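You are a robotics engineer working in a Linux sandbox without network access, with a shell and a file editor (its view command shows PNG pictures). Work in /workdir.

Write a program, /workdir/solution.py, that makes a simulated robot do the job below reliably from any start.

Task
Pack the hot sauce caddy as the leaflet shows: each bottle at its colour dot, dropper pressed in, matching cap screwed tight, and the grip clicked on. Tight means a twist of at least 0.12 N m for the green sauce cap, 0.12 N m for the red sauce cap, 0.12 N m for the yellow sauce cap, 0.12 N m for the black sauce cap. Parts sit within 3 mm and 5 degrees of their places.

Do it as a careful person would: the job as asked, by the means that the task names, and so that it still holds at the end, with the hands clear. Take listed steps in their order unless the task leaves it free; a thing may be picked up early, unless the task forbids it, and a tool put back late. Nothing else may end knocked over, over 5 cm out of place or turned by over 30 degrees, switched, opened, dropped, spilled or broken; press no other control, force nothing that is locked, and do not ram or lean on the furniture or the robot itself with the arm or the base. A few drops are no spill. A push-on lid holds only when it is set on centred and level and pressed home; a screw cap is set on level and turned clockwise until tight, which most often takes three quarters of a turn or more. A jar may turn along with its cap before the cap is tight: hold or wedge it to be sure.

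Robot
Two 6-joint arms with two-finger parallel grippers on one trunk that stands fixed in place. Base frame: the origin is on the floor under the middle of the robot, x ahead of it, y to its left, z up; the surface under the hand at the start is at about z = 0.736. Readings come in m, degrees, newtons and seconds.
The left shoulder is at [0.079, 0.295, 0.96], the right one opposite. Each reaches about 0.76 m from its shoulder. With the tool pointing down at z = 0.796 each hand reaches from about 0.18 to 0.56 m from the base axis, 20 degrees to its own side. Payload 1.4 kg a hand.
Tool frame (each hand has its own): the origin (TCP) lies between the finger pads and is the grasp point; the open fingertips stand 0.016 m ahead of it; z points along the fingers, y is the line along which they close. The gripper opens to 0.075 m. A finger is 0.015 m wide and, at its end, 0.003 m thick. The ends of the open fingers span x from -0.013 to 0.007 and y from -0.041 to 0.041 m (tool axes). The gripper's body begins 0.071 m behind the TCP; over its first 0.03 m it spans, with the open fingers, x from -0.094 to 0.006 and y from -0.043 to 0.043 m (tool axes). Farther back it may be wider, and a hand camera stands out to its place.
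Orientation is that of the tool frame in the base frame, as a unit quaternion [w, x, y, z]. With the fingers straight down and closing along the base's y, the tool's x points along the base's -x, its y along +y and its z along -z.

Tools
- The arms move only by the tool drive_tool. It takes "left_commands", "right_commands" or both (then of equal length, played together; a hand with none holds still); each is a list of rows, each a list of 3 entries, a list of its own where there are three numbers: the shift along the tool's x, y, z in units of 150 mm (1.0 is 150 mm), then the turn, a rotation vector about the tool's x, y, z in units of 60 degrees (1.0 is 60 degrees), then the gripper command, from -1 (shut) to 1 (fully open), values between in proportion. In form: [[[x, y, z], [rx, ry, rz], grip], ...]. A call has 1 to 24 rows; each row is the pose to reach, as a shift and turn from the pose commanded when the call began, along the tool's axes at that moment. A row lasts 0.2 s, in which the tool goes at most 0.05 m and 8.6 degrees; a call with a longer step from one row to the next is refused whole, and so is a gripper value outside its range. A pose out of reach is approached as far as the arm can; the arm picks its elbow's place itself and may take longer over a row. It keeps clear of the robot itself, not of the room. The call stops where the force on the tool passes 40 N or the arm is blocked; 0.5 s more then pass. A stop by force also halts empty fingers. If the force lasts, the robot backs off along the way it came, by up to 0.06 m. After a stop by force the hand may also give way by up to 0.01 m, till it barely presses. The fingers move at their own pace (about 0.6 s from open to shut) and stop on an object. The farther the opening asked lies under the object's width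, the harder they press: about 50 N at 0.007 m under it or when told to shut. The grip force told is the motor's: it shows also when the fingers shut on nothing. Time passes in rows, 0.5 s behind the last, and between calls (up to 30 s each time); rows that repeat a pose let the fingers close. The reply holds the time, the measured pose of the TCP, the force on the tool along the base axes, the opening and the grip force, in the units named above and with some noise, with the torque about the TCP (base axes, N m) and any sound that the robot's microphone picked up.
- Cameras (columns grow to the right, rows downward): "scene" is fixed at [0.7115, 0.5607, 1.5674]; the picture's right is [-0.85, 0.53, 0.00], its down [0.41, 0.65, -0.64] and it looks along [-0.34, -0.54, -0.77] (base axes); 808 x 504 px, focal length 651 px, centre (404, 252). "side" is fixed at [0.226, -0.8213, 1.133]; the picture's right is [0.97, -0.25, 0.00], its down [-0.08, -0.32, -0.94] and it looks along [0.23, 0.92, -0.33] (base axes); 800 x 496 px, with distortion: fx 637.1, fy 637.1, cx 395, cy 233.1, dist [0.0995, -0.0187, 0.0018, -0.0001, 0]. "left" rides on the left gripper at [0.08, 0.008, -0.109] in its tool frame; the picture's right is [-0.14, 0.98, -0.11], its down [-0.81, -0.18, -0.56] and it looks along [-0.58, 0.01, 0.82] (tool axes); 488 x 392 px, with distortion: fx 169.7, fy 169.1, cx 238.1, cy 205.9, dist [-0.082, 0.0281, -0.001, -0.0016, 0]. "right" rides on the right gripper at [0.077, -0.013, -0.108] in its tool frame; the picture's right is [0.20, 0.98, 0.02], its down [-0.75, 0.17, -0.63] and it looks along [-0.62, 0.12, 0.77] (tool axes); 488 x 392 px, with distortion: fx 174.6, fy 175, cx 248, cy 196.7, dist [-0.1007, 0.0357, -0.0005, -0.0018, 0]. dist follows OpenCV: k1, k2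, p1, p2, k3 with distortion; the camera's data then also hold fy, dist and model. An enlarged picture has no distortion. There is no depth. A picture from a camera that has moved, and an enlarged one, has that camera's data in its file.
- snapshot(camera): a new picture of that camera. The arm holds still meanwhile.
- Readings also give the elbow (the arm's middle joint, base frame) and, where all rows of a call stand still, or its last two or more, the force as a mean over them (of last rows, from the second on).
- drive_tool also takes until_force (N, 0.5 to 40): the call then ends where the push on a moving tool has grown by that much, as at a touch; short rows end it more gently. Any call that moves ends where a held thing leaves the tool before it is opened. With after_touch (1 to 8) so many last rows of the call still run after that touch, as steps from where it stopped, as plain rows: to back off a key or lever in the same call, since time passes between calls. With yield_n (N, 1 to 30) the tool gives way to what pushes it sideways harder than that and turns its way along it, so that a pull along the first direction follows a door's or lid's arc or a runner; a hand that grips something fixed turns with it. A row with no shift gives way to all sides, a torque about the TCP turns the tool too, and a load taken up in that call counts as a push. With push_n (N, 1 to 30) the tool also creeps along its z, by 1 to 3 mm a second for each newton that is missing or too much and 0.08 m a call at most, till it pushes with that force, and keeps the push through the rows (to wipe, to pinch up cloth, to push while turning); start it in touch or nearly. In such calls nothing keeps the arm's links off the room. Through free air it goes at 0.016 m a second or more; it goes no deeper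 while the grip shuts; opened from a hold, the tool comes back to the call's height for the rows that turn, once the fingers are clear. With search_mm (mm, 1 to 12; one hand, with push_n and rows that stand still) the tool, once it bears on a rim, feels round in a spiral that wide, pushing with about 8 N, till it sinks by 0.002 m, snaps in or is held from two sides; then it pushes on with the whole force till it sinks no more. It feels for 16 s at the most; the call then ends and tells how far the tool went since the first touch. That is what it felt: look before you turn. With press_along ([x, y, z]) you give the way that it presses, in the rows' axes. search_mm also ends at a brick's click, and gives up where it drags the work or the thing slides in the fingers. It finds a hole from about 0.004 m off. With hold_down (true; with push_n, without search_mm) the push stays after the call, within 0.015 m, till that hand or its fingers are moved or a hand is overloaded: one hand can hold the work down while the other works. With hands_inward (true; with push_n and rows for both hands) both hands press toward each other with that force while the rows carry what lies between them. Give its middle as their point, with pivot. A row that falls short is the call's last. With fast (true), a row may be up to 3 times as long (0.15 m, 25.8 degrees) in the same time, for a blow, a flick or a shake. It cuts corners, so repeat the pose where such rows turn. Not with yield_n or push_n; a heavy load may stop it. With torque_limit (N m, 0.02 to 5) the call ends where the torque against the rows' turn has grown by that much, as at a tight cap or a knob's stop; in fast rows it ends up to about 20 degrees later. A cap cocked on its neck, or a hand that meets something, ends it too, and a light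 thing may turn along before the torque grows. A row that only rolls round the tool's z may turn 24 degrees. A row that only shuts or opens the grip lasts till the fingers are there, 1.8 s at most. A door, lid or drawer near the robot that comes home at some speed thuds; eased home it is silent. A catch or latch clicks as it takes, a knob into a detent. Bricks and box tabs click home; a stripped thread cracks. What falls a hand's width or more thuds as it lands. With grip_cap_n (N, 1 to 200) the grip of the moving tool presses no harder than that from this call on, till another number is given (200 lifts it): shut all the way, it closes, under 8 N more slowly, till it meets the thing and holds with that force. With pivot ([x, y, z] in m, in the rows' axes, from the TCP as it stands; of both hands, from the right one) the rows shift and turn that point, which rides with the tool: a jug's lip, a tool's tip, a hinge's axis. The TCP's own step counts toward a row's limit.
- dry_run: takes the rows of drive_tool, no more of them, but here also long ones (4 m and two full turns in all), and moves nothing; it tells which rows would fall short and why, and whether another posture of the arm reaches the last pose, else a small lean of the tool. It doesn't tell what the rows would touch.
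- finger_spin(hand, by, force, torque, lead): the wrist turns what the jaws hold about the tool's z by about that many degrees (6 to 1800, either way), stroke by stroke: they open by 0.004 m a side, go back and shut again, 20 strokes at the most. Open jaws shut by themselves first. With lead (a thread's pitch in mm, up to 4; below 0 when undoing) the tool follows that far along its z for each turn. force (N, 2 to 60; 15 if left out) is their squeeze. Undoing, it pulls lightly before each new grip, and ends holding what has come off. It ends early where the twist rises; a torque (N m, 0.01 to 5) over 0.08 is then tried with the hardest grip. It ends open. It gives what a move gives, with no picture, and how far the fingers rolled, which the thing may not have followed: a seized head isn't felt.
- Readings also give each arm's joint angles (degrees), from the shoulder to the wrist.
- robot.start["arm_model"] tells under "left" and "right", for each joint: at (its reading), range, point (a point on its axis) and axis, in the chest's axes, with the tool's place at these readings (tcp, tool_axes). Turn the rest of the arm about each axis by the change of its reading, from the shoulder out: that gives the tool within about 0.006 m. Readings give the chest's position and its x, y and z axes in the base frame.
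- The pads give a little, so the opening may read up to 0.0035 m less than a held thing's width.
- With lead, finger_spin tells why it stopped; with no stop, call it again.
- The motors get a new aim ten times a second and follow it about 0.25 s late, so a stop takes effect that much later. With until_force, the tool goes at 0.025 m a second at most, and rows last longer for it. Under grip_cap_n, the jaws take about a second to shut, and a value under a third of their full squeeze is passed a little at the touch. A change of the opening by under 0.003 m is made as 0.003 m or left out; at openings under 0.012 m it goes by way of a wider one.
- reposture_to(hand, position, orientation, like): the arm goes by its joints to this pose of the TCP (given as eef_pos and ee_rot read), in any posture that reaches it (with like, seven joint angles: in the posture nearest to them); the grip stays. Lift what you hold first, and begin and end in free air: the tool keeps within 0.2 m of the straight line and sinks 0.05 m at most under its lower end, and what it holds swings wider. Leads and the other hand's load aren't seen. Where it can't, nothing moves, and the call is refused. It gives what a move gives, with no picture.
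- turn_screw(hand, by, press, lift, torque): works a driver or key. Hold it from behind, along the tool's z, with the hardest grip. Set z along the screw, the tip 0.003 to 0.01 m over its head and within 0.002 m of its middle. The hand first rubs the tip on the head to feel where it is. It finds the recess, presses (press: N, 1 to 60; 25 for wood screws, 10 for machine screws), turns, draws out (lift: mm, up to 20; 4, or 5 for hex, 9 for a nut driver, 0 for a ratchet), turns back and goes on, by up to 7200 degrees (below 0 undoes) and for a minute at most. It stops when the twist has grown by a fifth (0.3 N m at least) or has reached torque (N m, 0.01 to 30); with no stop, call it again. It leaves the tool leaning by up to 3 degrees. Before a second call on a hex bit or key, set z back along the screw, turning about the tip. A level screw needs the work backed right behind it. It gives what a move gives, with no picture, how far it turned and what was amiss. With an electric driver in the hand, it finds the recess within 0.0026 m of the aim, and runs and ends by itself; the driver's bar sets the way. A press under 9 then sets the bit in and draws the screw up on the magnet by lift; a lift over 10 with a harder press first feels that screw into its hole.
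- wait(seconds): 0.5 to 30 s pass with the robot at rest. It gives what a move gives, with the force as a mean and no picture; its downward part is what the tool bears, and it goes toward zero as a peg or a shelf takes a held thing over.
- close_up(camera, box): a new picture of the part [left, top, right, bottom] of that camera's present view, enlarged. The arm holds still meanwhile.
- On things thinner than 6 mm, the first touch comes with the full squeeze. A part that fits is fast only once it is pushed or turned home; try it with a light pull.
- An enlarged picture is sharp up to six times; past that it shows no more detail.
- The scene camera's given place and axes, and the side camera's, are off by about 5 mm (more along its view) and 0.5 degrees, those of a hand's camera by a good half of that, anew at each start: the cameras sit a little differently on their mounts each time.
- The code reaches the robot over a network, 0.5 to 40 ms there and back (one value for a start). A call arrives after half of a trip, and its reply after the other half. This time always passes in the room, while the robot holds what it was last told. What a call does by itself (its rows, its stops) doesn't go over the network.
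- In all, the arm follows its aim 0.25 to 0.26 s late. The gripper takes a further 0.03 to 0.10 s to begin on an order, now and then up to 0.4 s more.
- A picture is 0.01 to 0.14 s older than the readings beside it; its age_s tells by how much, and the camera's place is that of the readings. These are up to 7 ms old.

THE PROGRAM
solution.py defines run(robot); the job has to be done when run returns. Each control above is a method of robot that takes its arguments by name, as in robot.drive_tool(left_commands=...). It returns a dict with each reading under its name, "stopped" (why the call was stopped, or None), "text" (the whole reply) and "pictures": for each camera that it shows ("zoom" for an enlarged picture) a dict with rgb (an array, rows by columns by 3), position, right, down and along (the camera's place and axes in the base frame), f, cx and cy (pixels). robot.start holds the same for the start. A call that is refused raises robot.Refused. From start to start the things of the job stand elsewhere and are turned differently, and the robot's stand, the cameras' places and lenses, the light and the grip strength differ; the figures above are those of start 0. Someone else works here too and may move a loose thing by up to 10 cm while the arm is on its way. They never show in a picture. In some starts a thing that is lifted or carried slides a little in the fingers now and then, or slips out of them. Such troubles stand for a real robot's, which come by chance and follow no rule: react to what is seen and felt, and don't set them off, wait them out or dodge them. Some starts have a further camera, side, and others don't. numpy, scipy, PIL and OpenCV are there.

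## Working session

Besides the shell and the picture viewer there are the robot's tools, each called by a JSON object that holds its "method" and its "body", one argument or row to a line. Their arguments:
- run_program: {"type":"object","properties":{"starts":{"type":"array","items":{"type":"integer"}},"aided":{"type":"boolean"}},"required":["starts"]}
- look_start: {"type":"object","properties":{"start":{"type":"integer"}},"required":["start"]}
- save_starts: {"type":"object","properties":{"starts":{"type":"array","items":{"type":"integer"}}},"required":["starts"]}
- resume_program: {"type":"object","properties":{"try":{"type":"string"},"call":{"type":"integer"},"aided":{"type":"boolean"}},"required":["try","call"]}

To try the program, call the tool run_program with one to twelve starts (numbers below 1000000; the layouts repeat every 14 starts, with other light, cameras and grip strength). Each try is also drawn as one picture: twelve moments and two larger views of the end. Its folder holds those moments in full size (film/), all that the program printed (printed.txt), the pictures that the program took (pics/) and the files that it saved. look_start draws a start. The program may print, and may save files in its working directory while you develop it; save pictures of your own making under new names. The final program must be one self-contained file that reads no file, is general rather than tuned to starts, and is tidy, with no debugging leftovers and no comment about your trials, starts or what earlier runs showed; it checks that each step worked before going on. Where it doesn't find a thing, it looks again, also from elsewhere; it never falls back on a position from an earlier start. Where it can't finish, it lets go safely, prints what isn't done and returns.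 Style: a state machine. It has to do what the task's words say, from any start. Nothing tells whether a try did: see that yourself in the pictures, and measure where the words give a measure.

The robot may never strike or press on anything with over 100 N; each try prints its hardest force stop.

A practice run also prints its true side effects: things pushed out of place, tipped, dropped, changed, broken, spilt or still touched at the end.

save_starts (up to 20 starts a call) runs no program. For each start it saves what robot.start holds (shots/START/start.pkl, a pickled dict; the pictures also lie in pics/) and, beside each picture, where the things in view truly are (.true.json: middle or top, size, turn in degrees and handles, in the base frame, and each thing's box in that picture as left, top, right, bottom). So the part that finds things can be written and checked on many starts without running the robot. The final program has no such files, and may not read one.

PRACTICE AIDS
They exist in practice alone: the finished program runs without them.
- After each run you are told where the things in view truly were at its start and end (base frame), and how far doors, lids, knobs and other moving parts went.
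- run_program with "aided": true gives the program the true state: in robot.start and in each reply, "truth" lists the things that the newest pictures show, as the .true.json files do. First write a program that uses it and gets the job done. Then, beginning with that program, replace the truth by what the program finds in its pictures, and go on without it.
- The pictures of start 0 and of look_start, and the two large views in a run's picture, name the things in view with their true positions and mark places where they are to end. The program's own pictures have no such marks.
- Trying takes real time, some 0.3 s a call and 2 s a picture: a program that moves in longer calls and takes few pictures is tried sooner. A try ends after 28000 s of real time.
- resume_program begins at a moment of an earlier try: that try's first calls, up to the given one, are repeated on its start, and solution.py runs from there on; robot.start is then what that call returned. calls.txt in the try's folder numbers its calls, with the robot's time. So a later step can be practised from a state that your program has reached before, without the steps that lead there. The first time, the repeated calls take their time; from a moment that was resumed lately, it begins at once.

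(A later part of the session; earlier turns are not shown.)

```bash
cd /workdir && cat src/70_skills.py
```

```text
# ---------------------------------------------------------------- moving, taking and setting down

IN_HAND = np.array([1.5 * MM, 0.4 * MM, 1.5 * MM, 0.7 * DEG, 2.5 * DEG, 0.7 * DEG])
TIGHT = 0.22  # N m; well over what is asked, as the reading is rough


class Worker:
    """The skills that all steps share. One arm works while the other stands aside and watches."""

    def __init__(self, station):
        self.station, self.planner, self.arm, self.turn = station, Planner(station), None, np.eye(4)

    # moving

    def travel(self, arm, goal):
        if arm.lost_aim:
            arm.regain_aim()
        path, pace = [arm.q], 0.025 if arm.held else 0.034
        for q in self.planner.route(arm, goal):
            share = np.linspace(0, 1, int(arm.sweep(path[-1], q) / pace) + 3)[1:, None]
            path += list(path[-1] + (q - path[-1]) * (share - np.sin(2 * np.pi * share) / 10))
        arm.follow(path)

    def stand_aside(self, arm):
        points = apply(self.station.caddy.pose, corners((-0.07, 0, 0.07), (-0.07, 0, 0.07), (0.05, 0.12, 0.19)))
        self.travel(arm, self.planner.vantage(arm, points))

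    def engage(self, arm):
        if self.arm is not arm:
            self.stand_aside(self.station.partner(arm))
        self.arm = arm

    def glide(self, T, pace=0.012, **options):
        """Moves the tool straight to a pose."""
        arm, start = self.arm, self.arm.world()
        turn, shift = to_rotvec(T[:3, :3] @ start[:3, :3].T), T[:3, 3] - start[:3, 3]
        shares = np.linspace(0, 1, int(max(norm(shift), 0.15 * norm(turn)) / pace) + 2)[1:]
        arm.follow([arm.solve(pose(to_matrix(turn * s) @ start[:3, :3], start[:3, 3] + shift * s)) for s in shares],
                   **options)

    def set_fingers(self, opening, force=200):
        self.arm.opening = min(opening, WIDEST)
        self.arm.send([self.arm.q + self.arm.lead(self.arm.q, 0) + self.arm.push] * 5, grip_cap_n=force)

    def let_go(self, rise=0.045):
        """Stops pressing, opens the fingers a little and raises the hand."""
        arm = self.arm
        opening, arm.held, arm.ajar = max(arm.opening, arm.ajar), None, 0.0
        arm.follow([arm.q] * 2, rest=0)
        self.set_fingers(opening)
        self.glide(lifted(arm.world(), 0.02), 0.007)
        arm.follow(np.linspace(arm.q, self.planner.raised(arm, arm.q, rise - 0.02), 3)[1:])

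    def draw_back(self):
        """Lifts the held part out of its seat or off what it touches, and looks which way round it is."""
        arm, part = self.arm, self.arm.held
        if part.base and part.in_seat():
            self.glide(shifted(arm.world(), (part.depth - part.misfit().above) * UP), 0.005)
        arm.follow(np.linspace(arm.q, self.planner.raised(arm, arm.q, 0.02), 4)[1:])
        if part.kind.mouth and self.sight(part):
            self.station.find_mouth(part)

    # seeing

    def sight(self, part, looseness=1.0):
        """Locates a part that may have shifted a little, also by what is fitted to it; tells whether it is there."""
        station = self.station
        play = IN_HAND if part.frame.parent in station.arms else part.play
        tops = [top for top in station.caps + station.droppers if top.base is part and top.fitted][:1]
        for times in (looseness, 3):
            part.frame.loosen(play * times)
            seen = station.look(*tops, part)
            if seen[0] or seen[-1] > sum(top.kind is CAP for top in tops):
                return True
        return False

    def require(self, *parts, looseness=1.0):
        """Locates parts. For a fitted one that can't be seen its base will do, and a held one may be out of view."""
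        station = self.station
        for part in parts:
            before = part.pose
            while not self.sight(part, looseness):
                if part.base and part.fitted:
                    part = part.base
                elif part is self.arm.held and not station.exposing(part, station.photograph(part, []), station.blockers(), 0.35):
                    break
                else:
                    raise Trouble(f"the {part} isn't where it was")
            if tilt_of(inv(before) @ part.pose) > 45 * DEG:
                raise Trouble(f"the {part} is the other way round")

    # taking

    def grasp(self, part, plan):
        """Brings the open hand over a part, makes sure that the part is still there, and shuts the fingers on it."""
        self.engage(plan.arm)
        arm = self.arm
        arm.opening = min(plan.width + TAKING_GAP, WIDEST)
        self.travel(arm, self.planner.raised(arm, arm.solve(part.pose @ plan.hold), 0.045))
        self.require(part)
        self.glide(lifted(part.pose @ plan.hold, 0.025), 0.008, free=True)
        self.glide(part.pose @ plan.hold, 0.006, free=True)
        if part.kind.small:
            self.require(part, looseness=0.1)
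        self.pinch(part, part.pose @ plan.hold, plan.width)
        debug("grasp", versus(self.station, part), "gap %.1f of %.1f" % (arm.gap / MM, plan.width / MM))  # DEV

    def pinch(self, part, tool, width, force=200):
        """Shuts the fingers on a part once the tool has got to a pose."""
        arm = self.arm
        arm.settle(tool, 0.8 * MM)
        arm.ajar = arm.opening
        self.set_fingers(0, force)
        if abs(arm.gap + 0.5 * MM - width) > 3 * MM:
            raise Trouble(f"the fingers missed the {part}")

    def hold(self, part, plan):
        """Notes that the fingers have centred a part between them."""
        arm = self.arm
        T = inv(arm.world()) @ part.pose
        pinch, R = apply(plan.hold, [PAD])[0], swing(T[:3, :3] @ plan.hold[:3, 1], [0, 1, 0]) @ T[:3, :3]
        T = pose(R, apply(T, [pinch])[0] * [1, 0, 1] - R @ pinch)
        self.station.attach(part, arm, IN_HAND, arm.world() @ T)
        arm.held, arm.width, arm.ajar, part.entered = part, arm.gap, arm.gap + LEAVING_GAP + 2 * MM, False

    def take(self, part, plan):
        if not np.isfinite(plan.cost):
            part.found = part.entered
            raise Trouble(f"no hand can move the {part} as it seems to lie")
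        self.grasp(part, plan)
        if part.kind in (CADDY, BOTTLE, CAP) and not part.entered:
            self.station.spots.append(part.spot())
        self.hold(part, plan)
        T = part.frame.T  # DEV
        self.glide(lifted(self.arm.world(), plan.rise), 0.006)
        self.require(part, looseness=0)
        debug("held", versus(self.station, part), to_rotvec(part.frame.T[:3, :3] @ T[:3, :3].T) / DEG, (part.frame.T - T)[:3, 3] / MM)  # DEV

    # setting down

    def tool_for(self, goal):
        """The tool pose that puts the held part at a pose."""
        return goal @ inv(self.arm.held.frame.local())

    def cheapest(self, costs):
        """Which goal, and which turn of the held part about its axis, has the least of some costs."""
        if not np.isfinite(costs).any():
            raise Trouble(f"the {self.arm.held} can't be set down as it is held")
        best = costs.min(1).argmin()
        return best, self.arm.held.kind.turns[costs[best].argmin()]

    def put_down(self, goal):
        """Sets the held part down at a pose in the table's frame."""
        station, arm, part = self.station, self.arm, self.arm.held
        goal = goal @ self.cheapest(self.planner.leaving(arm, [station.table.world() @ goal], 0.012))[1]
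        self.travel(arm, arm.solve(self.tool_for(shifted(station.table.world() @ goal, 0.018 * UP))))
        self.sight(part)
        goal = station.table.world() @ goal
        self.glide(self.tool_for(shifted(goal, 5 * MM * UP)), 0.005, free=True)
        arm.settle(self.tool_for(shifted(goal, 5 * MM * UP)), MM, self.foot())
        self.glide(self.tool_for(shifted(goal, -2 * MM * UP)), 0.003)
        station.attach(part, station.table, spread(2, 0, 0, 2) if part.kind in GROUNDED else spread(2, 1, 1, 2), goal)
        self.let_go()
        self.require(part)
        debug("put down", versus(station, part))  # DEV

    def put_aside(self):
        """Puts the held part on the free spot that suits the arm best, upright if it can."""
        stops = self.planner.stops(self.arm.held)
        best, _ = self.cheapest(self.planner.leaving(self.arm, stops, 0.012) - 4 * stops[:, 2:3, 2])
        self.put_down(inv(self.station.table.world()) @ stops[best])

    def foot(self):
        """Points round the lower end of the held part, in the tool's axes."""
        part = self.arm.held
        x, y, _ = part.shape.vertices.max(0) * part.scale
        return apply(part.frame.local(), corners((-x, x), (-y, y), (0,)))

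    def over_seat(self, height, aside=(0, 0, 0)):
        """The tool pose that has the held part over its seat."""
        return self.tool_for(self.arm.held.seat @ pose(p=aside + height * UP) @ self.turn)

    def swing_down(self, depth):
        return np.eye(6)[1] * depth / self.arm.levers(self.arm.q, self.foot().mean(0))[1]

    def dip(self, height):
        """Swings the held part down to a height over its seat."""
        drop = max(self.arm.held.misfit().above - height, MM)
        self.arm.follow(np.linspace(self.arm.q, self.arm.q + self.swing_down(drop), 4)[1:])

    def poise(self, entry, looseness=1):
        """Holds the part just off a tool pose, so that the shoulder alone can swing it down there."""
        arm, foot = self.arm, self.foot()
        q = arm.rough_solve(entry, 5)
        above = arm.predict(q - self.swing_down(2.5 * MM))
        way = unit((apply(above, foot) - apply(arm.predict(q), foot)).mean(0))
        arm.settle(above, looseness * arm.held.fitting.play * MM, foot, 0.8 * way, patience=8)

    def line_up(self):
        """Holds the part over its seat, by sight."""
        arm, part = self.arm, self.arm.held
        off_divider = (part.place + part.base.place) * MM * (0, 0.3, 0)
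        self.travel(arm, self.planner.raised(arm, arm.solve(self.over_seat(part.depth, off_divider)), 0.018))
        self.require(part.base, part)
        self.glide(self.over_seat(part.depth + 0.009), 0.004, free=True)
        self.poise(self.over_seat(part.depth))
        for looseness in (0.2, 0.1, 0.1):
            self.require(part.base, part, looseness=looseness)
            debug("line_up", offset(part), versus(self.station, part), "||", versus(self.station, part.base))  # DEV
            seen_at = arm.q
            self.poise(self.over_seat(part.depth), 2)
            if np.array_equal(arm.q, seen_at):
                break

    def peck(self, tries=8):
        """Dips the held part at the opening of its seat, a little elsewhere each time, until it goes in."""
        arm, part = self.arm, self.arm.held
        for attempt in range(tries):
            aside = part.fitting.play * MM * np.sqrt(max(attempt - 1, 0)) * rot(2, 2.4 * attempt)[:, 0]
            self.poise(self.over_seat(part.depth, aside))
            for dip in (4.5 * MM, 5.5 * MM):
                self.dip(min(part.misfit().above, part.depth) - dip)
                debug("peck", attempt, offset(part), "of %.1f" % (part.depth / MM), arm.force)  # DEV
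                misfit = part.misfit()
                if misfit.above < part.depth - min(2.5 * MM, 0.35 * part.depth) and misfit.aside < 5 * MM:
                    return
            arm.follow([arm.q - self.swing_down(3.5 * MM)])
        raise Trouble(f"the {part} doesn't enter its seat")

    def press(self, part, most):
        """Presses down on a part; on one that clicks home, harder and harder till it does."""
        arm, clicks = self.arm, part.fitting.clicks
        for force in np.linspace(0, most, most // 3 + 1)[1:] if clicks else [most]:
            arm.follow([arm.q] * 3, arm.exerting(arm.q, -force * UP, part.centre))
            debug("press %d" % force, offset(part), arm.force, self.station.sounds)  # DEV
            if clicks and any("snap" in sound or "click" in sound for sound in self.station.sounds):
                part.clicked = True
                return

    def insert(self):
        """Puts the held part into its seat and lets go."""
        arm, part = self.arm, self.arm.held
        if part.in_seat():
            best, self.turn = 0, pose(rot(2, heading((inv(part.seat) @ part.pose)[:3, 0])))
        else:
            best, self.turn = self.cheapest(self.planner.seating(arm))
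            self.line_up()
            self.peck()
        release = part.releases[best]
        self.station.sounds.clear()
        if part.kind is BOTTLE:
            self.glide(self.over_seat(3 * MM), 0.004)
            self.require(part.base, part, looseness=0.5)
            self.poise(self.over_seat(0), 0.8)
            self.dip(-MM)
        elif not part.fitting.clicks:
            self.glide(self.over_seat(release or -2 * MM), 0.004)
        if part.fitting.force and not release:
            self.press(part, part.fitting.force)
        debug("down", offset(part), arm.force)  # DEV
        x, y, above = (inv(part.seat) @ part.pose)[:3, 3] - release * UP
        if above > 0.012:
            raise Trouble(f"the {part} is stuck on its way in")
        if part.kind is BOTTLE:
            place, doubt = (x, y, 0), spread(2, 0.15, 0.2, 0)
        else:
            place, doubt = (0, 0, max(above, 0)), spread(0.8, 2.5 + 0.25 * release / MM, 1, 1)
        self.station.attach(part, part.base.frame, doubt, part.seat @ pose(p=place) @ self.turn)
        part.entered = True
        self.let_go()
        self.require(part.base, part)
        debug("inserted", offset(part), versus(self.station, part), "||", versus(self.station, part.base))  # DEV

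    def push_home(self, part):
        """Presses a part that stands in its seat with the tips of the shut fingers."""
        touches = from_above(0, 0, part.kind.height / MM, 0, slants=SLANTS[SLANTS >= 0])
        plan = self.planner.transfer(part, [part.pose], 0.02, 0, grasps=touches)
        if not np.isfinite(plan.cost):
            raise Trouble(f"no hand can press the {part}")
        self.engage(plan.arm)
        arm = self.arm
        arm.opening = 0
        self.travel(arm, self.planner.raised(arm, arm.solve(part.pose @ plan.hold), 0.02))
        self.require(part.base, part)
        self.glide(shifted(part.pose @ plan.hold, 3 * MM * UP), 0.005, free=True)
        arm.settle(shifted(part.pose @ plan.hold, 3 * MM * UP), 0.6 * MM)
        self.station.sounds.clear()
        self.glide(shifted(part.pose @ plan.hold, -MM * UP), 0.003)
        self.press(part, 33)
        self.let_go()
        part.frame.loosen(spread(0.3, 2, 1, 0))
        self.require(part.base, part)

    # screwing

    def twist(self):
        """The torque about the upright that the tool meets."""
        return np.mean([self.station.call("wait", seconds=0.5)[self.arm.side + "_ft_torque"][2] for _ in range(3)])

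    def turn_cap(self, cap, stroke, idle, pieces):
        """Makes a stroke, pressing down, and feels the twist after each piece of it; tells whether the cap is tight."""
        arm = self.arm
        for path in np.array_split([arm.solve(T) for T in stroke], pieces):
            arm.follow(path, [arm.exerting(q, -8 * UP, cap.centre) for q in path])
            debug("stroke", offset(cap), "twist %.2f idle %.2f gap %.1f" % (arm.torque[2] - idle, idle, arm.gap / MM), arm.force, versus(self.station, cap).split("|")[-1], versus(self.station, cap.base).split("|")[-1])  # DEV
            if arm.torque[2] - idle > 0.7 * TIGHT and self.twist() - idle > TIGHT:
                return True
        return False

    def screw(self, cap, plan):
        """Turns a cap stroke by stroke till it is tight: with a light grip at first, and in short pieces at the end."""
        station, arm, force, width = self.station, plan.turner, 20, CAP_GRASPS[0].width * cap.scale
        self.arm, arm.opening = arm, width + RETURN_GAP
        self.travel(arm, self.planner.raised(arm, arm.solve(shifted(plan.stroke[0], cap.pose[:3, 3])), 0.035))
        self.require(cap.base, looseness=0.5)
        stroke = shifted(plan.stroke, cap.pose[:3, 3])
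        arm.settle(arm.predict(self.planner.raised(arm, arm.solve(stroke[0]), 0.02)), MM, patience=2)
        self.glide(stroke[0], 0.006, free=True)
        arm.settle(stroke[0], 0.8 * MM, patience=2)
        arm.follow([arm.solve(T) for T in stroke])
        idle = self.twist()
        for _ in range(int(1500 * DEG / STROKE_STEP / (len(stroke) - 1))):
            arm.follow([arm.solve(T) for T in stroke[::-1]], free=True)
            cap.frame.loosen(spread(0.1, 0.8, 0.1, 0))
            cap.base.frame.loosen(spread(0.7, 0, 0.2, 0))
            station.look(cap)
            stroke = shifted(plan.stroke, cap.pose[:3, 3])
            down = cap.misfit().above < (SCREWED_DOWN + 1.5 - cap.place[2]) * MM * cap.scale
            force += 5 * down
            self.pinch(cap, stroke[0], width, force)
            cap.tight = self.turn_cap(cap, stroke, idle, len(stroke) // 3 if down else 1) and down
            arm.follow([arm.q] * 2, rest=0)
            self.set_fingers(width + RETURN_GAP)
            if cap.tight:
                cap.place[2] = SCREWED_DOWN
                break
        self.let_go()
        self.stand_aside(arm)
```

```bash
cd /workdir && cat src/80_job.py
```

```text
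# ---------------------------------------------------------------- the job

class State(Enum):
    SURVEY = auto()
    CADDY = auto()
    DOTS = auto()
    DIVIDERS = auto()
    BOTTLES = auto()
    DROPPERS = auto()
    CAPS = auto()
    TIGHTEN = auto()
    GRIP = auto()
    INSPECT = auto()
    RECOVER = auto()
    GIVE_UP = auto()
    DONE = auto()


class Job:
    """The state machine. Each state does one piece of work, checks it, and names the next state."""

    TRIES, TROUBLES = 10, 25

    def __init__(self, robot):
        self.robot, self.station = robot, Station(robot)
        self.worker = Worker(self.station)
        self.planner = self.worker.planner
        self.tries, self.troubles, self.eyes = Counter(), 0, []
        self.berth, self.votes = None, np.zeros((len(CELLS), len(COLOURS)))

    def run(self, state=State.SURVEY):
        while state is not State.DONE:
            checkpoint(self, state)  # DEV
            try:
                state = getattr(self, state.name.lower())()
            except (Trouble, self.robot.Refused) as trouble:
                print(f"{state.name}: {trouble}")
                debug("TROUBLE", state.name, trouble)  # DEV
                self.troubles += 1
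                if state is State.GIVE_UP:
                    break
                state = State.RECOVER if self.troubles < self.TROUBLES else State.GIVE_UP
        print("Not done: " + ", ".join(self.undone()) if self.undone() else "The caddy is packed.")

    def undone(self):
        return [f"{part} (not tight)" if part.fitted else str(part) for part in self.station.parts
                if part.base and not part.done]

    def survey(self):
        """Looks over the table from a new vantage, checks what is known and searches for what isn't."""
        station, worker, first = self.station, self.worker, not self.eyes
        for arm in station.arms:
            arm.opening = arm.opening if arm.held else 0.04
            worker.travel(arm, self.planner.vantage(arm, station.workspace(0.1), self.eyes[-6:]))
            self.eyes.append(arm.mount.world()[:3, 3])
            if first:
                station.calibrate_mount(arm)
        worker.arm = None
        for part in station.known():
            if part.kind.grasps and part.known and not part.done and part.frame.parent not in station.arms:
                self.check_on(part)
        missing = [part for part in station.parts if not part.found]
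        if any(part.kind.grasps for part in missing):
            search = Search(station)
            for part in missing:
                search.find(part)
                debug("found" if part.found else "MISSING", versus(station, part))  # DEV
        again = first and not all(part.found for part in station.parts if part.kind.grasps)
        return State.SURVEY if again else State.CADDY

    def check_on(self, part):
        """Looks for a loose part at and near its last place, and notes if it is gone."""
        station = self.station
        if not self.worker.sight(part):
            part.frame.loosen(spread(5, 4, 0.25 / part.radius, 0.3 / part.radius) * (part.kind not in GROUNDED))
            part.found = station.locate(part, station.photograph(part, []), least=2) > 0
        if part is station.caddy and not part.found and not station.low.entered:
            part.fitted = False
        if part.entered and not (part.found and part.in_seat()):
            part.entered = part.fitted = False
            station.attach(part, station.table, spread(1, 1, 2, 2))

    def caddy(self):
        """Brings the caddy to where both hands can work on it."""
        caddy, worker = self.station.caddy, self.worker
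        if not caddy.found:
            raise Trouble("the caddy isn't in sight")
        if not caddy.fitted:
            if caddy.frame.parent is self.station.table:
                self.berth = self.planner.berthing()
                debug("berth %.1f" % self.berth.cost, self.berth.goal[:3, 3] / MM, heading(self.berth.goal[:3, 0]) / DEG) if np.isfinite(self.berth.cost) else 0  # DEV
                worker.take(caddy, self.berth)
            worker.engage(self.berth.arm)
            worker.put_down(self.berth.goal)
            caddy.fitted, worker.arm = True, None
        return State.DOTS

    def dots(self):
        """Reads the colour dots on the caddy's floor and walls, and so gives each bottle its place."""
        station, caddy = self.station, self.station.caddy
        if any(bottle.place[:2].any() for bottle in station.bottles):
            return State.DIVIDERS
        views = station.photograph(caddy, [])
        for votes, cell in zip(self.votes, CELLS):
            colours = station.colours(apply(caddy.sized, DOTS * (*cell, 1)), views)
            votes += np.bincount(np.argmax([likeness(colours, colour) for colour in COLOURS], 0), minlength=len(COLOURS))
        orders = sorted((self.votes[order, range(len(order))].sum(), order)
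                        for order in itertools.permutations(range(len(CELLS))))
        debug("dots", self.votes.tolist(), orders[-2:])  # DEV
        if orders[-1][0] - orders[-2][0] < 8:
            raise Trouble("the colour dots can't be told apart")
        for bottle, k in zip(station.bottles, orders[-1][1]):
            bottle.place[:2] = np.multiply(CELLS[k], (DOT_X, DOT_Y))
        return State.DIVIDERS

    def dividers(self):
        return State.DIVIDERS if self.fit_next([self.station.low, self.station.tall]) else State.BOTTLES

    def bottles(self):
        return State.BOTTLES if self.fit_next(self.easiest_first(self.station.bottles)) else State.DROPPERS

    def droppers(self):
        return State.DROPPERS if self.fit_next(self.easiest_first(self.station.droppers)) else State.CAPS

    def caps(self):
        if any(cap.fitted and not cap.tight for cap in self.station.caps):
            return State.TIGHTEN
        return State.CAPS if self.fit_next(self.easiest_first(self.station.caps)) else State.GRIP

    def tighten(self):
        """One hand holds a bottle while the other screws its cap tight."""
        worker, cap = self.worker, next(cap for cap in self.station.caps if cap.fitted and not cap.tight)
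        self.count_try(cap)
        bottle, plan = cap.base, self.planner.screwing(cap)
        if not np.isfinite(plan.cost):
            raise Trouble(f"the hands can't get at the {cap}")
        debug("screwing", cap, plan.turner.side, "cost %.1f slant %.0f stroke %d" % (plan.cost, 180 - tilt_of(plan.stroke[0]) / DEG, 5 * len(plan.stroke) - 5))  # DEV
        worker.grasp(bottle, plan)
        worker.screw(cap, plan)
        worker.arm = plan.arm
        worker.let_go()
        worker.require(bottle.base, bottle)
        self.judge(bottle)
        return State.BOTTLES

    def grip(self):
        return State.GRIP if self.fit_next([self.station.grip]) else State.INSPECT

    def inspect(self):
        """With the hands clear, checks once more what may have shifted."""
        station, worker = self.station, self.worker
        for arm in station.arms:
            worker.stand_aside(arm)
        worker.sight(station.caddy)
        for part in (station.tall, station.grip, *station.bottles):
            if worker.sight(part):
                self.judge(part)
        return State.DIVIDERS if self.undone() else State.DONE

    def recover(self):
        """Backs the hands off, the upper one first, and notes what they have lost."""
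        station, worker = self.station, self.worker
        station.call("wait", seconds=1)
        station.mishaps += [arm.world() for arm in station.arms]
        for arm in sorted(station.arms, key=lambda arm: -arm.world()[2, 3]):
            worker.arm, part = arm, arm.held
            arm.regain_aim()
            if part and arm.gap < min(0.5 * arm.width, 3 * MM):
                debug("LOST", part)  # DEV
                station.attach(part, station.table, spread(1, 1, 1, 1))
                part.found, arm.held = False, None
            if arm.held:
                worker.draw_back()
            else:
                worker.let_go()
                if station.caddy.found:
                    worker.stand_aside(arm)
        worker.arm = None
        return State.CADDY if any(arm.held for arm in station.arms) and worker.sight(station.caddy) else State.SURVEY

    def give_up(self):
        """Lets go safely and takes the hands clear."""
        for arm in sorted(self.station.arms, key=lambda arm: -arm.world()[2, 3]):
            self.worker.arm = arm
            arm.regain_aim()
            self.worker.put_aside() if arm.held else self.worker.let_go()
            self.worker.stand_aside(arm)
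        return State.DONE

    # fitting one part

    @staticmethod
    def easiest_first(parts):
        return sorted(parts, key=lambda part: (not isinstance(part.frame.parent, Arm), not part.entered, not part.found,
                                               tilt_of(part.pose) > 10 * DEG, part.centre[0]))

    def count_try(self, part):
        self.tries[part] += 1
        if self.tries[part] > self.TRIES:
            self.troubles = self.TROUBLES
            raise Trouble(f"the {part} has been tried too often")

    def fit_next(self, parts):
        """Has one go at the first of some parts that isn't in its place; tells whether there was one."""
        worker, part = self.worker, next((part for part in parts if not part.fitted), None)
        if not part:
            return False
        self.count_try(part)
        if not part.found:
            raise Trouble(f"the {part} isn't in sight")
        if part.entered and part.fitting.clicks:
            worker.push_home(part)
        elif self.fetch(part):
            worker.insert()
        self.judge(part)
        return True

    def fetch(self, part):
        """Takes a part so that it can go to its seat, or else makes that easier; tells which."""
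        worker, planner = self.worker, self.planner
        for arm in self.station.arms:
            if arm.held:
                worker.engage(arm)
                afresh = self.tries[part] % 3 == 0 and part.kind is not TALL_DIVIDER
                if arm.held is part and not afresh and np.isfinite(planner.seating(arm)).any():
                    return True
                worker.put_aside()
        direct = planner.delivery(part)
        if direct.cost > 4 and self.make_way(part):
            return False
        plan = direct if direct.cost < 7 or part.entered else min(direct, planner.staging(part), key=lambda p: p.cost)
        debug("fetch", part, "direct %.1f plan %.1f" % (direct.cost, plan.cost), *((plan.arm.side, plan.hold[:3, 3] / MM, "slant %.0f" % (180 - tilt_of(plan.hold) / DEG), "goal", plan.goal[:3, 3] / MM, plan.goal[2, :3]) if np.isfinite(plan.cost) else ()))  # DEV
        worker.take(part, plan)
        if plan is not direct:
            worker.put_down(plan.goal)
        return plan is direct

    def make_way(self, part):
        """Moves a loose neighbour aside if a part is much easier to take without it; tells whether it did."""
        station, effort = self.station, self.planner.effort(part)
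        for other in station.known():
            loose = other.base and not other.entered and other not in (part, station.tall, station.low)
            if loose and norm((other.centre - part.centre)[:2]) < 0.14:
                if Planner(station, without=other).effort(part) < min(effort - 2.5, 0.7 * effort):
                    plan = self.planner.staging(other, shun=(part, station.caddy))
                    debug("make way", other, plan.cost)  # DEV
                    if np.isfinite(plan.cost):
                        self.worker.take(other, plan)
                        self.worker.put_down(plan.goal)
                        return True
        return False

    def judge(self, part):
        """Notes whether a part sits well, and if so, ties it to its seat."""
        misfit, seat = part.misfit(), part.seat
        home = part.clicked or misfit.above < (0.9 if part.fitting.clicks else 2.4) * MM
        part.entered = part.entered and part.in_seat()
        centred = misfit.aside < np.interp(self.tries[part], (3, 8), (2 * MM, 2.8 * MM))
        part.fitted = part.entered and home and centred and misfit.tilt < 4 * DEG
        debug("judge", part, part.fitted, offset(part))  # DEV
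        if part.fitted and part.kind is not TALL_DIVIDER:
            aside = (inv(seat) @ part.pose)[:3, 3] * [1, 1, 0] * (part.kind is BOTTLE)
            self.station.attach(part, part.base.frame, part.play / 3, seat @ pose(p=aside))
        elif not part.entered:
            self.station.attach(part, self.station.table, spread(1, 1, 1, 1))


def run(robot):
    Job(robot).run()
```

```bash
cd /workdir && cat src/30_kit.py
```

```text
# ---------------------------------------------------------------- the kit (mm at its nominal size)

COLOURS = ("green", "red", "yellow", "black")
CELLS = ((-1, -1), (1, -1), (-1, 1), (1, 1))
FLOOR, RIM, DOT_X, DOT_Y = 7.0, 54.6, 30.5, 27.5
MOUTH, SCREWED_DOWN, HEAD_TOP, BOARD_TOP = 138.0, 124.0, 176.0, 10.0
DOTS = np.vstack([6 * circle(6) + (DOT_X, DOT_Y, FLOOR + 0.3), 4 * circle(3) @ rot(0, np.pi / 2) + (34, 60.3, 35)]) * MM


def mirrored(half):
    return half + [(-x, z) for x, z in half[::-1]]


def caddy_shape():
    x, y, inner_x, inner_y, groove, half_slot = 66, 60, 58.1, 52.1, 3.9, 3.4
    shape = Shape(5).plate(mirrored([(x, 0), (x, RIM)]), 2 * y).solid(corners((-x, x), (-y, y), (0, FLOOR)))
    for u in (-1, 1):
        shape.solid(corners((u * x, u * (inner_x + groove)), (-y, y), (0, RIM)))
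        shape.solid(corners((-x, x), (u * y, u * (inner_y + groove)), (0, RIM)))
    wall = [(inner_x + groove, 0), (inner_x + groove, half_slot), (inner_x, half_slot), (inner_x, inner_y),
            (half_slot, inner_y), (half_slot, inner_y + groove), (0, inner_y + groove)]
    for cell in CELLS:
        m = np.array([*cell, 1])
        shape.solid(m * corners((inner_x, x), (half_slot, y), (0, RIM)))
        shape.solid(m * corners((half_slot, x), (inner_y, y), (0, RIM)))
        for z in (FLOOR, RIM):
            shape.line(*[m * (*p, z) for p in wall])
        for p in wall[2:5]:
            shape.line(m * (*p, FLOOR), m * (*p, RIM))
        shape.ring(11.9, m * (DOT_X, DOT_Y, FLOOR + 0.1))
        shape.ring(8.8, m * (34, y + 0.1, 35), rot(0, np.pi / 2))
    return shape


def low_divider_shape():
    faces = (-2.95, 2.95)
    shape = Shape(3).plate(mirrored([(55.3, 0), (55.3, 45.6), (3.7, 45.6), (3.7, 22)]), 5.9)
    for u in (-1, 1):
        shape.solid(corners((u * 55.3, u * 3.7), faces, (0, 45.6)))
    return shape.solid(corners((-55.3, 55.3), faces, (0, 22)))


def tall_divider_shape():
    faces = (-2.95, 2.95)
    outline = [(3.6, 23.8), (3.6, 0), (61.3, 0), (61.3, 49.7), (24.8, 150), (24.8, HEAD_TOP)]
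    shape = Shape(4).plate(mirrored(outline), 5.9)
    for u in (-1, 1):
        shape.solid(corners((u * 61.3, u * 3.6), faces, (0, 49.7)))
    shape.solid([(x, y, z) for x, z in mirrored([(61.3, 23.8)] + outline[3:5]) for y in faces])
    return shape.solid(corners((-24.8, 24.8), faces, (49.7, HEAD_TOP)))


def grip_shape():
    return Shape(3).block(83.6, 21.6, 23.4)


def bottle_shape():
    shape = Shape(3).lathe([(20.9, 0), (21.4, 5), (21.6, 18)]).lathe([(22.2, 18), (22.2, 58)])
    shape.lathe([(21.7, 58), (21.7, 73), (19.8, 84), (12.6, 104)]).lathe([(12.6, 104), (10.6, 114.3)])
    shape.lathe([(10.5, 118), (10.5, MOUTH)], outlined=False)
    return shape.rings((21.1, 0.9), (22.2, 18), (22.2, 24.3), (22.2, 51.7), (22.2, 58), (10.6, 114.3))


def cap_shape():
    profile = [(13.9, 0), (13.9, 27.8), (12.15, 29.9)]
    return Shape(1.5).lathe(profile).rings(*profile, (11.5, 0))


def dropper_shape():
    shape = Shape(1.2).lathe([(5.4, 0), (6.9, 2.5), (6.9, 5.8)]).lathe([(10.2, 5.8), (10.2, 8.8)])
    shape.lathe([(6.4, 8.8), (6.4, 16), (4.9, 17.5)])
    return shape.rings((10.2, 5.8), (10.2, 8.8), (6.4, 16), (1.4, 17.5))


def board_shape():
    return Shape(8).block(268, 218, BOARD_TOP)


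def parts_board_shape():
    shape = Shape(6).block(268, 208, BOARD_TOP)
    for x in (24, 40, 92, 108):
        shape.block(7.6, 86, 15.5, (x, BOARD_TOP))
    for y in (-75, -25, 25, 75):
        for radius in (7.2, 11):
            shape.ring(radius, (-101, y, BOARD_TOP + 8))
        shape.solid(np.vstack([10.8 * circle(12) + (-101, y, BOARD_TOP + z) for z in (0, 8)]))
    return shape


def leaflet_shape():
    sheet = [(0, -208, 0), (0, 208, 0), (152, 208, 264), (152, -208, 264)]
    return Shape(12, scaled=False).line(*sheet, sheet[0]).solid(np.vstack([sheet, np.add(sheet, (8, 0, 0))]))


# ---------------------------------------------------------------- the robot (mm; the hand in the tool's axes)

def trunk_shape():
    return Shape(50, scaled=False).solid(corners((-100, 168), (-470, 470), (700, 878)))


def finger_shape(u):
    """One finger, from its inner face outward."""
    m = np.array([1, u, 1])
    tip, middle = corners((7, -6), (0, 3), (16,)), corners((7.5, -33), (0, 7), (-12,))
    root = corners((9, -62), (0, 20), (-40,))
    shape = Shape(2, scaled=False).solid(m * np.vstack([tip, middle])).solid(m * np.vstack([middle, root]))
    return shape.solid(m * corners((9, -93), (0, 26), (-39, -68)))


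def fingers_outline(gap):
    """The edges of the fingers that their own camera sees against the room."""
    shape = Shape(2, scaled=False).solid(corners((8, -94), (-45, 45), (-62, -90)))
    for edge in ([(7.1, 2, 11.2), (7.6, 6.35, -14.9), (9.5, 18.9, -47.7)],
                 [(4, 0.2, 15.6), (-6.05, -0.2, 14.15), (-29.1, 0.4, -12.3)]):
        for u in (-1, 1):
            shape.line(*[(x, u * (y + gap / 2), z) for x, y, z in edge])
    return shape


def palm_shape():
    shape = Shape(3, scaled=False).solid(corners((7, -94), (-44, 44), (-64, -89)))
    shape.solid(np.vstack([30 * circle(12) + (-44, 0, z) for z in (-85, -215)]))
    return shape.solid(corners((-65, -90), (-16, 16), (-85, -116)))


def wrist_shape():
    """The motors behind the hand, which don't roll with it; about the axis of the roll."""
    shape = Shape(3, scaled=False).solid(corners((-32, 32), (-34, 34), (-205, -275)))
    return shape.solid(np.vstack([33 * circle(12)[:, ::-1] + (x, 0, z) for x in (-25, -88) for z in (-177, -187)]))


def camera_shape(mount):
    """The hand camera on its stalk."""
    box = corners((-13, 13), (-13, 13), (-4, -28)) @ mount[:3, :3].T + mount[:3, 3] / MM
    section = corners((0,), (-8, 8), (-8, 8))
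    stalk = np.vstack([section + box.mean(0), section + (-40, 0, box.mean(0)[2])])
    return Shape(3, scaled=False).solid(box).solid(stalk)


# ---------------------------------------------------------------- how each kind of part rests and is held

DOWN = np.diag([-1.0, 1.0, -1.0])
PAD = np.array([0.5, 0, 10]) * MM
FINGERTIP = np.array([(7.1, 0, 11.2), (4, 0, 15.6), (0, 0, 16), (-6, 0, 14.2)])
SLANTS = np.array([-30, -20, -10, 0, 10, 20, 30, 38, 45, 52]) * DEG


class Grasp:
    """The fingertips' place on a part (mm), the tool's slant about the closing axis, and the width held."""

    def __init__(self, point, slant, width, turn=0.0, cost=0.0, rest=np.eye(3)):
        self.point, self.slant, self.width = rest.T @ point * MM, slant, width * MM
        self.R, self.cost = rest.T @ rot(2, turn) @ DOWN @ rot(1, -slant), cost

    def tool(self, scale):
        return pose(self.R, self.point * scale - self.R @ PAD)


def from_above(x, y, lowest, width, turn=0.0, cost=0.0, slants=SLANTS, rest=np.eye(3)):
    """Grasps whose fingertips reach down to a given height on the part, as it is turned when it rests."""
    return [Grasp((x, y, lowest + ((FINGERTIP - PAD / MM) @ [np.sin(s), 0, np.cos(s)]).max()), s, width, turn,
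                  cost + 1.2 * (s - 0.15) ** 2, rest) for s in slants]


def edgewise(xs, height, lowest):
    """Grasps across the height of a part that lies on its side."""
    return [grasp for x in xs for turn in (0, np.pi)
            for grasp in from_above(x, -height / 2, lowest, height, turn, 2, SLANTS[1:], lying(90, 0))]


def from_aside(z, width, depth, turn=0.0, cost=2.0):
    """Grasps across a part's axis, for one that doesn't stand upright."""
    return [Grasp(rot(2, turn) @ [depth * np.sin(s), 0, z], s, width, turn, cost)
            for s in np.arange(-180, 180, 10) * DEG]


def lying(tilt, axis=1):
    return rot(axis, tilt * DEG)


class Kind:
    """A shape with its symmetric turns about z, and the ways it can be held and can rest.

    It is searched for in steps of its grain; its core is some points inside it that show its tint.
    If it is hollow, its mouth is some points in the opening and some on the rim round it.
    """

    def __init__(self, name, shape, turns, grain, tint, core, weight=0.0, grasps=(), rests=(), mouth=()):
        self.name, self.shape, self.weight, self.grasps, self.mouth = name, shape, weight, grasps, mouth
        self.grain, self.tint, self.core = grain * MM, tint, corners(*core) * MM
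        self.round, self.turns = turns > 2, pose(rot(2, np.arange(turns) * 2 * np.pi / turns))
        self.cloud, self.height = shape.cloud(max(12 * MM, shape.radius / 9)), shape.vertices[:, 2].max()
        self.rests, self.small, self.rise = [np.eye(3), *rests], shape.radius < 0.03, 0.015 if self.round else 0.024

    def resting(self, R, scale, middle):
        """The pose, turned by R, that has a middle point over the origin and the lowest point level with it."""
        p = -R @ middle
        p[2] = -(self.shape.vertices @ R[2]).min()
        return pose(R, p * scale)


CADDY = Kind("caddy", caddy_shape(), 2, 8, "dark wood", ((-45, 0, 45), (-40, 0, 40), (25,)), 2.6,
             [g for x in (-40, -20, 20, 40) for g in from_above(x, 56, 24, 7.9, 0, abs(x) / 100)
              + from_above(x, -56, 24, 7.9, 0, abs(x) / 100)
              + from_above(62, x * 0.85, 24, 7.9, np.pi / 2, abs(x) / 100)
              + from_above(-62, x * 0.85, 24, 7.9, np.pi / 2, abs(x) / 100)])
LOW_DIVIDER = Kind("low divider", low_divider_shape(), 2, 4.5, "pale wood", ((-40, -20, 20, 40), (0,), (33,)), 0.2,
                   [g for x, z in ((17, 23), (32, 25), (47, 28)) for u in (-1, 1)
                    for g in from_above(u * x, 0, z, 5.9, 0, (x - 17) / 60, np.r_[-38 * DEG, SLANTS, 58 * DEG])]
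                   + edgewise((-18, 18), 45.6, -2), [lying(90, 0), lying(90)])
TALL_DIVIDER = Kind("tall divider", tall_divider_shape(), 2, 5.5, "pale wood", ((-15, 15), (0,), (60, 150)), 0.7,
                    from_above(0, 0, 140, 5.9) + from_above(0, 0, 152, 49.6, np.pi / 2, 0.6)
                    + from_aside(163, 49.6, -4, np.pi / 2), [lying(90, 0)])
GRIP = Kind("grip", grip_shape(), 2, 5, "dark wood", ((-33, -11, 11, 33), (-5, 5), (14,)), 0.3,
            from_above(0, 0, 5, 21.6) + from_aside(12, 21.6, 0) + edgewise((0,), 23.4, -6),
            [lying(90, 0), lying(90), lying(180)], [corners(range(-20, 21, 5), y, (0,)) for y in ((0,), (-7, 7))])
BOTTLE = Kind("bottle", bottle_shape(), 24, 5.5, None, ((-7, 7), (-7, 7), (78, 98)), 2.2,
              from_above(0, 0, 118, 22.4, slants=np.r_[SLANTS, 60 * DEG, 68 * DEG]) + from_aside(66, 42.7, 6),
              [lying(91)])
SHOULDER_GRASPS = [Grasp((-2, 0, 109), -s * DEG, 28.5) for s in (84, 80, 75, 68, 60, 52)]
CAPPED_GRASPS = from_above(0, 0, SCREWED_DOWN + 12, 27.8)
CAP_GRASPS = from_above(0, 0, 15, 27.8, slants=np.array([0, 7, 14, 21, 28, 36, 44]) * DEG)
CAP = Kind("cap", cap_shape(), 24, 3.5, None, ((-7, 7), (-7, 7), (8, 23)), 0.05,
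           from_above(0, 0, 12, 27.8) + from_aside(17, 27.8, 1), [lying(90), lying(180)])
DROPPER = Kind("dropper", dropper_shape(), 24, 2.5, "white", ((-4, 4), (-4, 4), (8, 14)), 0.02,
               from_above(0, 0, 10.2, 12.8) + from_aside(7.3, 20.4, -1), [lying(50), lying(122)])
BOARD = Kind("board", board_shape(), 2, 10, "pale wood", ((-110, 0, 110), (-85, 85), (9,)))
PARTS_BOARD = Kind("parts board", parts_board_shape(), 1, 10, "pale wood", ((-120, 0, 120), (-90, 90), (9,)))
LEAFLET = Kind("leaflet", leaflet_shape(), 1, 16, "white", ((0,), (-200, -100, 0, 100, 200), (0,)))
LEAFLET.core = np.vstack([LEAFLET.core + share * np.array([0.152, 0, 0.264]) for share in (0.05, 0.35, 0.85)])
GROUNDED = (CADDY, BOARD, PARTS_BOARD, LEAFLET)


# The height (mm) and turn (degrees) of a seat on its base, how deep the part enters it (mm), how closely it
# is lined up for that (mm), how hard the fingers that hold it may press (N), and whether it clicks home.
Fitting = namedtuple("Fitting", "height turn depth play force clicks")
FITTINGS = {LOW_DIVIDER: Fitting(FLOOR, 90, RIM - FLOOR, 0.45, 8, False),
            TALL_DIVIDER: Fitting(FLOOR, 0, RIM - FLOOR, 0.45, 8, False),
            BOTTLE: Fitting(FLOOR, 0, RIM - FLOOR, 0.8, 0, False),
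            DROPPER: Fitting(MOUTH - 5.8, 0, 5.8, 0.5, 18, True),
            CAP: Fitting(130, 0, 11, 0.5, 4, False),
            GRIP: Fitting(HEAD_TOP - 11.5, 0, 11.5, 0.4, 33, True)}


class Part(Body):
    """A thing on the table, in a hand or fitted to its base."""

    def __init__(self, kind, frame, colour=None, base=None):
        super().__init__(kind.shape, frame)
        self.kind, self.colour, self.base, self.misses = kind, colour, base, 0
        self.place = np.array([0, 0, self.fitting.height if self.fitting else 0.0])
        self.found = self.entered = self.fitted = self.clicked = self.tight = False

    def __str__(self):
        return f"{self.colour} {self.kind.name}" if self.colour else self.kind.name

    @property
    def fitting(self):
        return FITTINGS.get(self.kind)

    @property
    def known(self):
        return self.found and (not self.entered or self.base.known)

    @property
    def done(self):
        return self.tight if self.kind is CAP else self.fitted and self.base is not None

    def rides_on(self, parts):
        """Whether the part is one of some parts, or sits on one of them."""
        return self in parts or (self.entered and self.base.rides_on(parts))

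    @property
    def seat(self):
        """The pose that the part is to have on its base."""
        return self.base.pose @ pose(rot(2, self.fitting.turn * DEG), self.place * MM * self.scale)

    @property
    def releases(self):
        """The heights over its seat at which the part may be let go; the low divider slides home by itself."""
        return np.array([0, 0.012, 0.022] if self.kind is LOW_DIVIDER and not self.entered else [0]) * self.scale

    @property
    def depth(self):
        return self.fitting.depth * MM * self.scale

    @property
    def play(self):
        """How far the part may shift unseen where it rests."""
        if self.kind in GROUNDED:
            return spread(1.5, 0.05, 0.03, 1)
        if not self.entered:
            return spread(2, 0.3, 1.2 if self.kind in (LOW_DIVIDER, TALL_DIVIDER) else 0.2, 2)
        return {BOTTLE: spread(1.5, 0.1, 0.1, 0), TALL_DIVIDER: spread(0.3, 0.1, 0.6, 0.2)}.get(
            self.kind, spread(0.1, 0.1, 0.1, 0.1))

    def flips(self, T):
        """A pose of the part, and those turned over in which it has much the same outline."""
        middle = pose(p=self.shape.centre * self.scale)
        return T @ middle @ pose(rot(0, np.arange(0, 360, 180 if self.kind.round else 90) * DEG)) @ inv(middle)

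    def spot(self):
        """The place under the part's middle on which it rests."""
        points = apply(self.sized, self.kind.cloud)
        return np.r_[points[:, :2].mean(0), points[:, 2].min()]

    def misfit(self):
        """How far the part is from its seat: sideways, upward and in tilt."""
        T = inv(self.seat) @ self.pose
        return SimpleNamespace(aside=norm(T[:2, 3]), above=T[2, 3], tilt=tilt_of(T))

    def in_seat(self):
        """Whether the part has at least begun to enter its seat."""
        misfit = self.misfit()
        return misfit.aside < 8 * MM and -0.012 < misfit.above < self.depth and misfit.tilt < 12 * DEG
```

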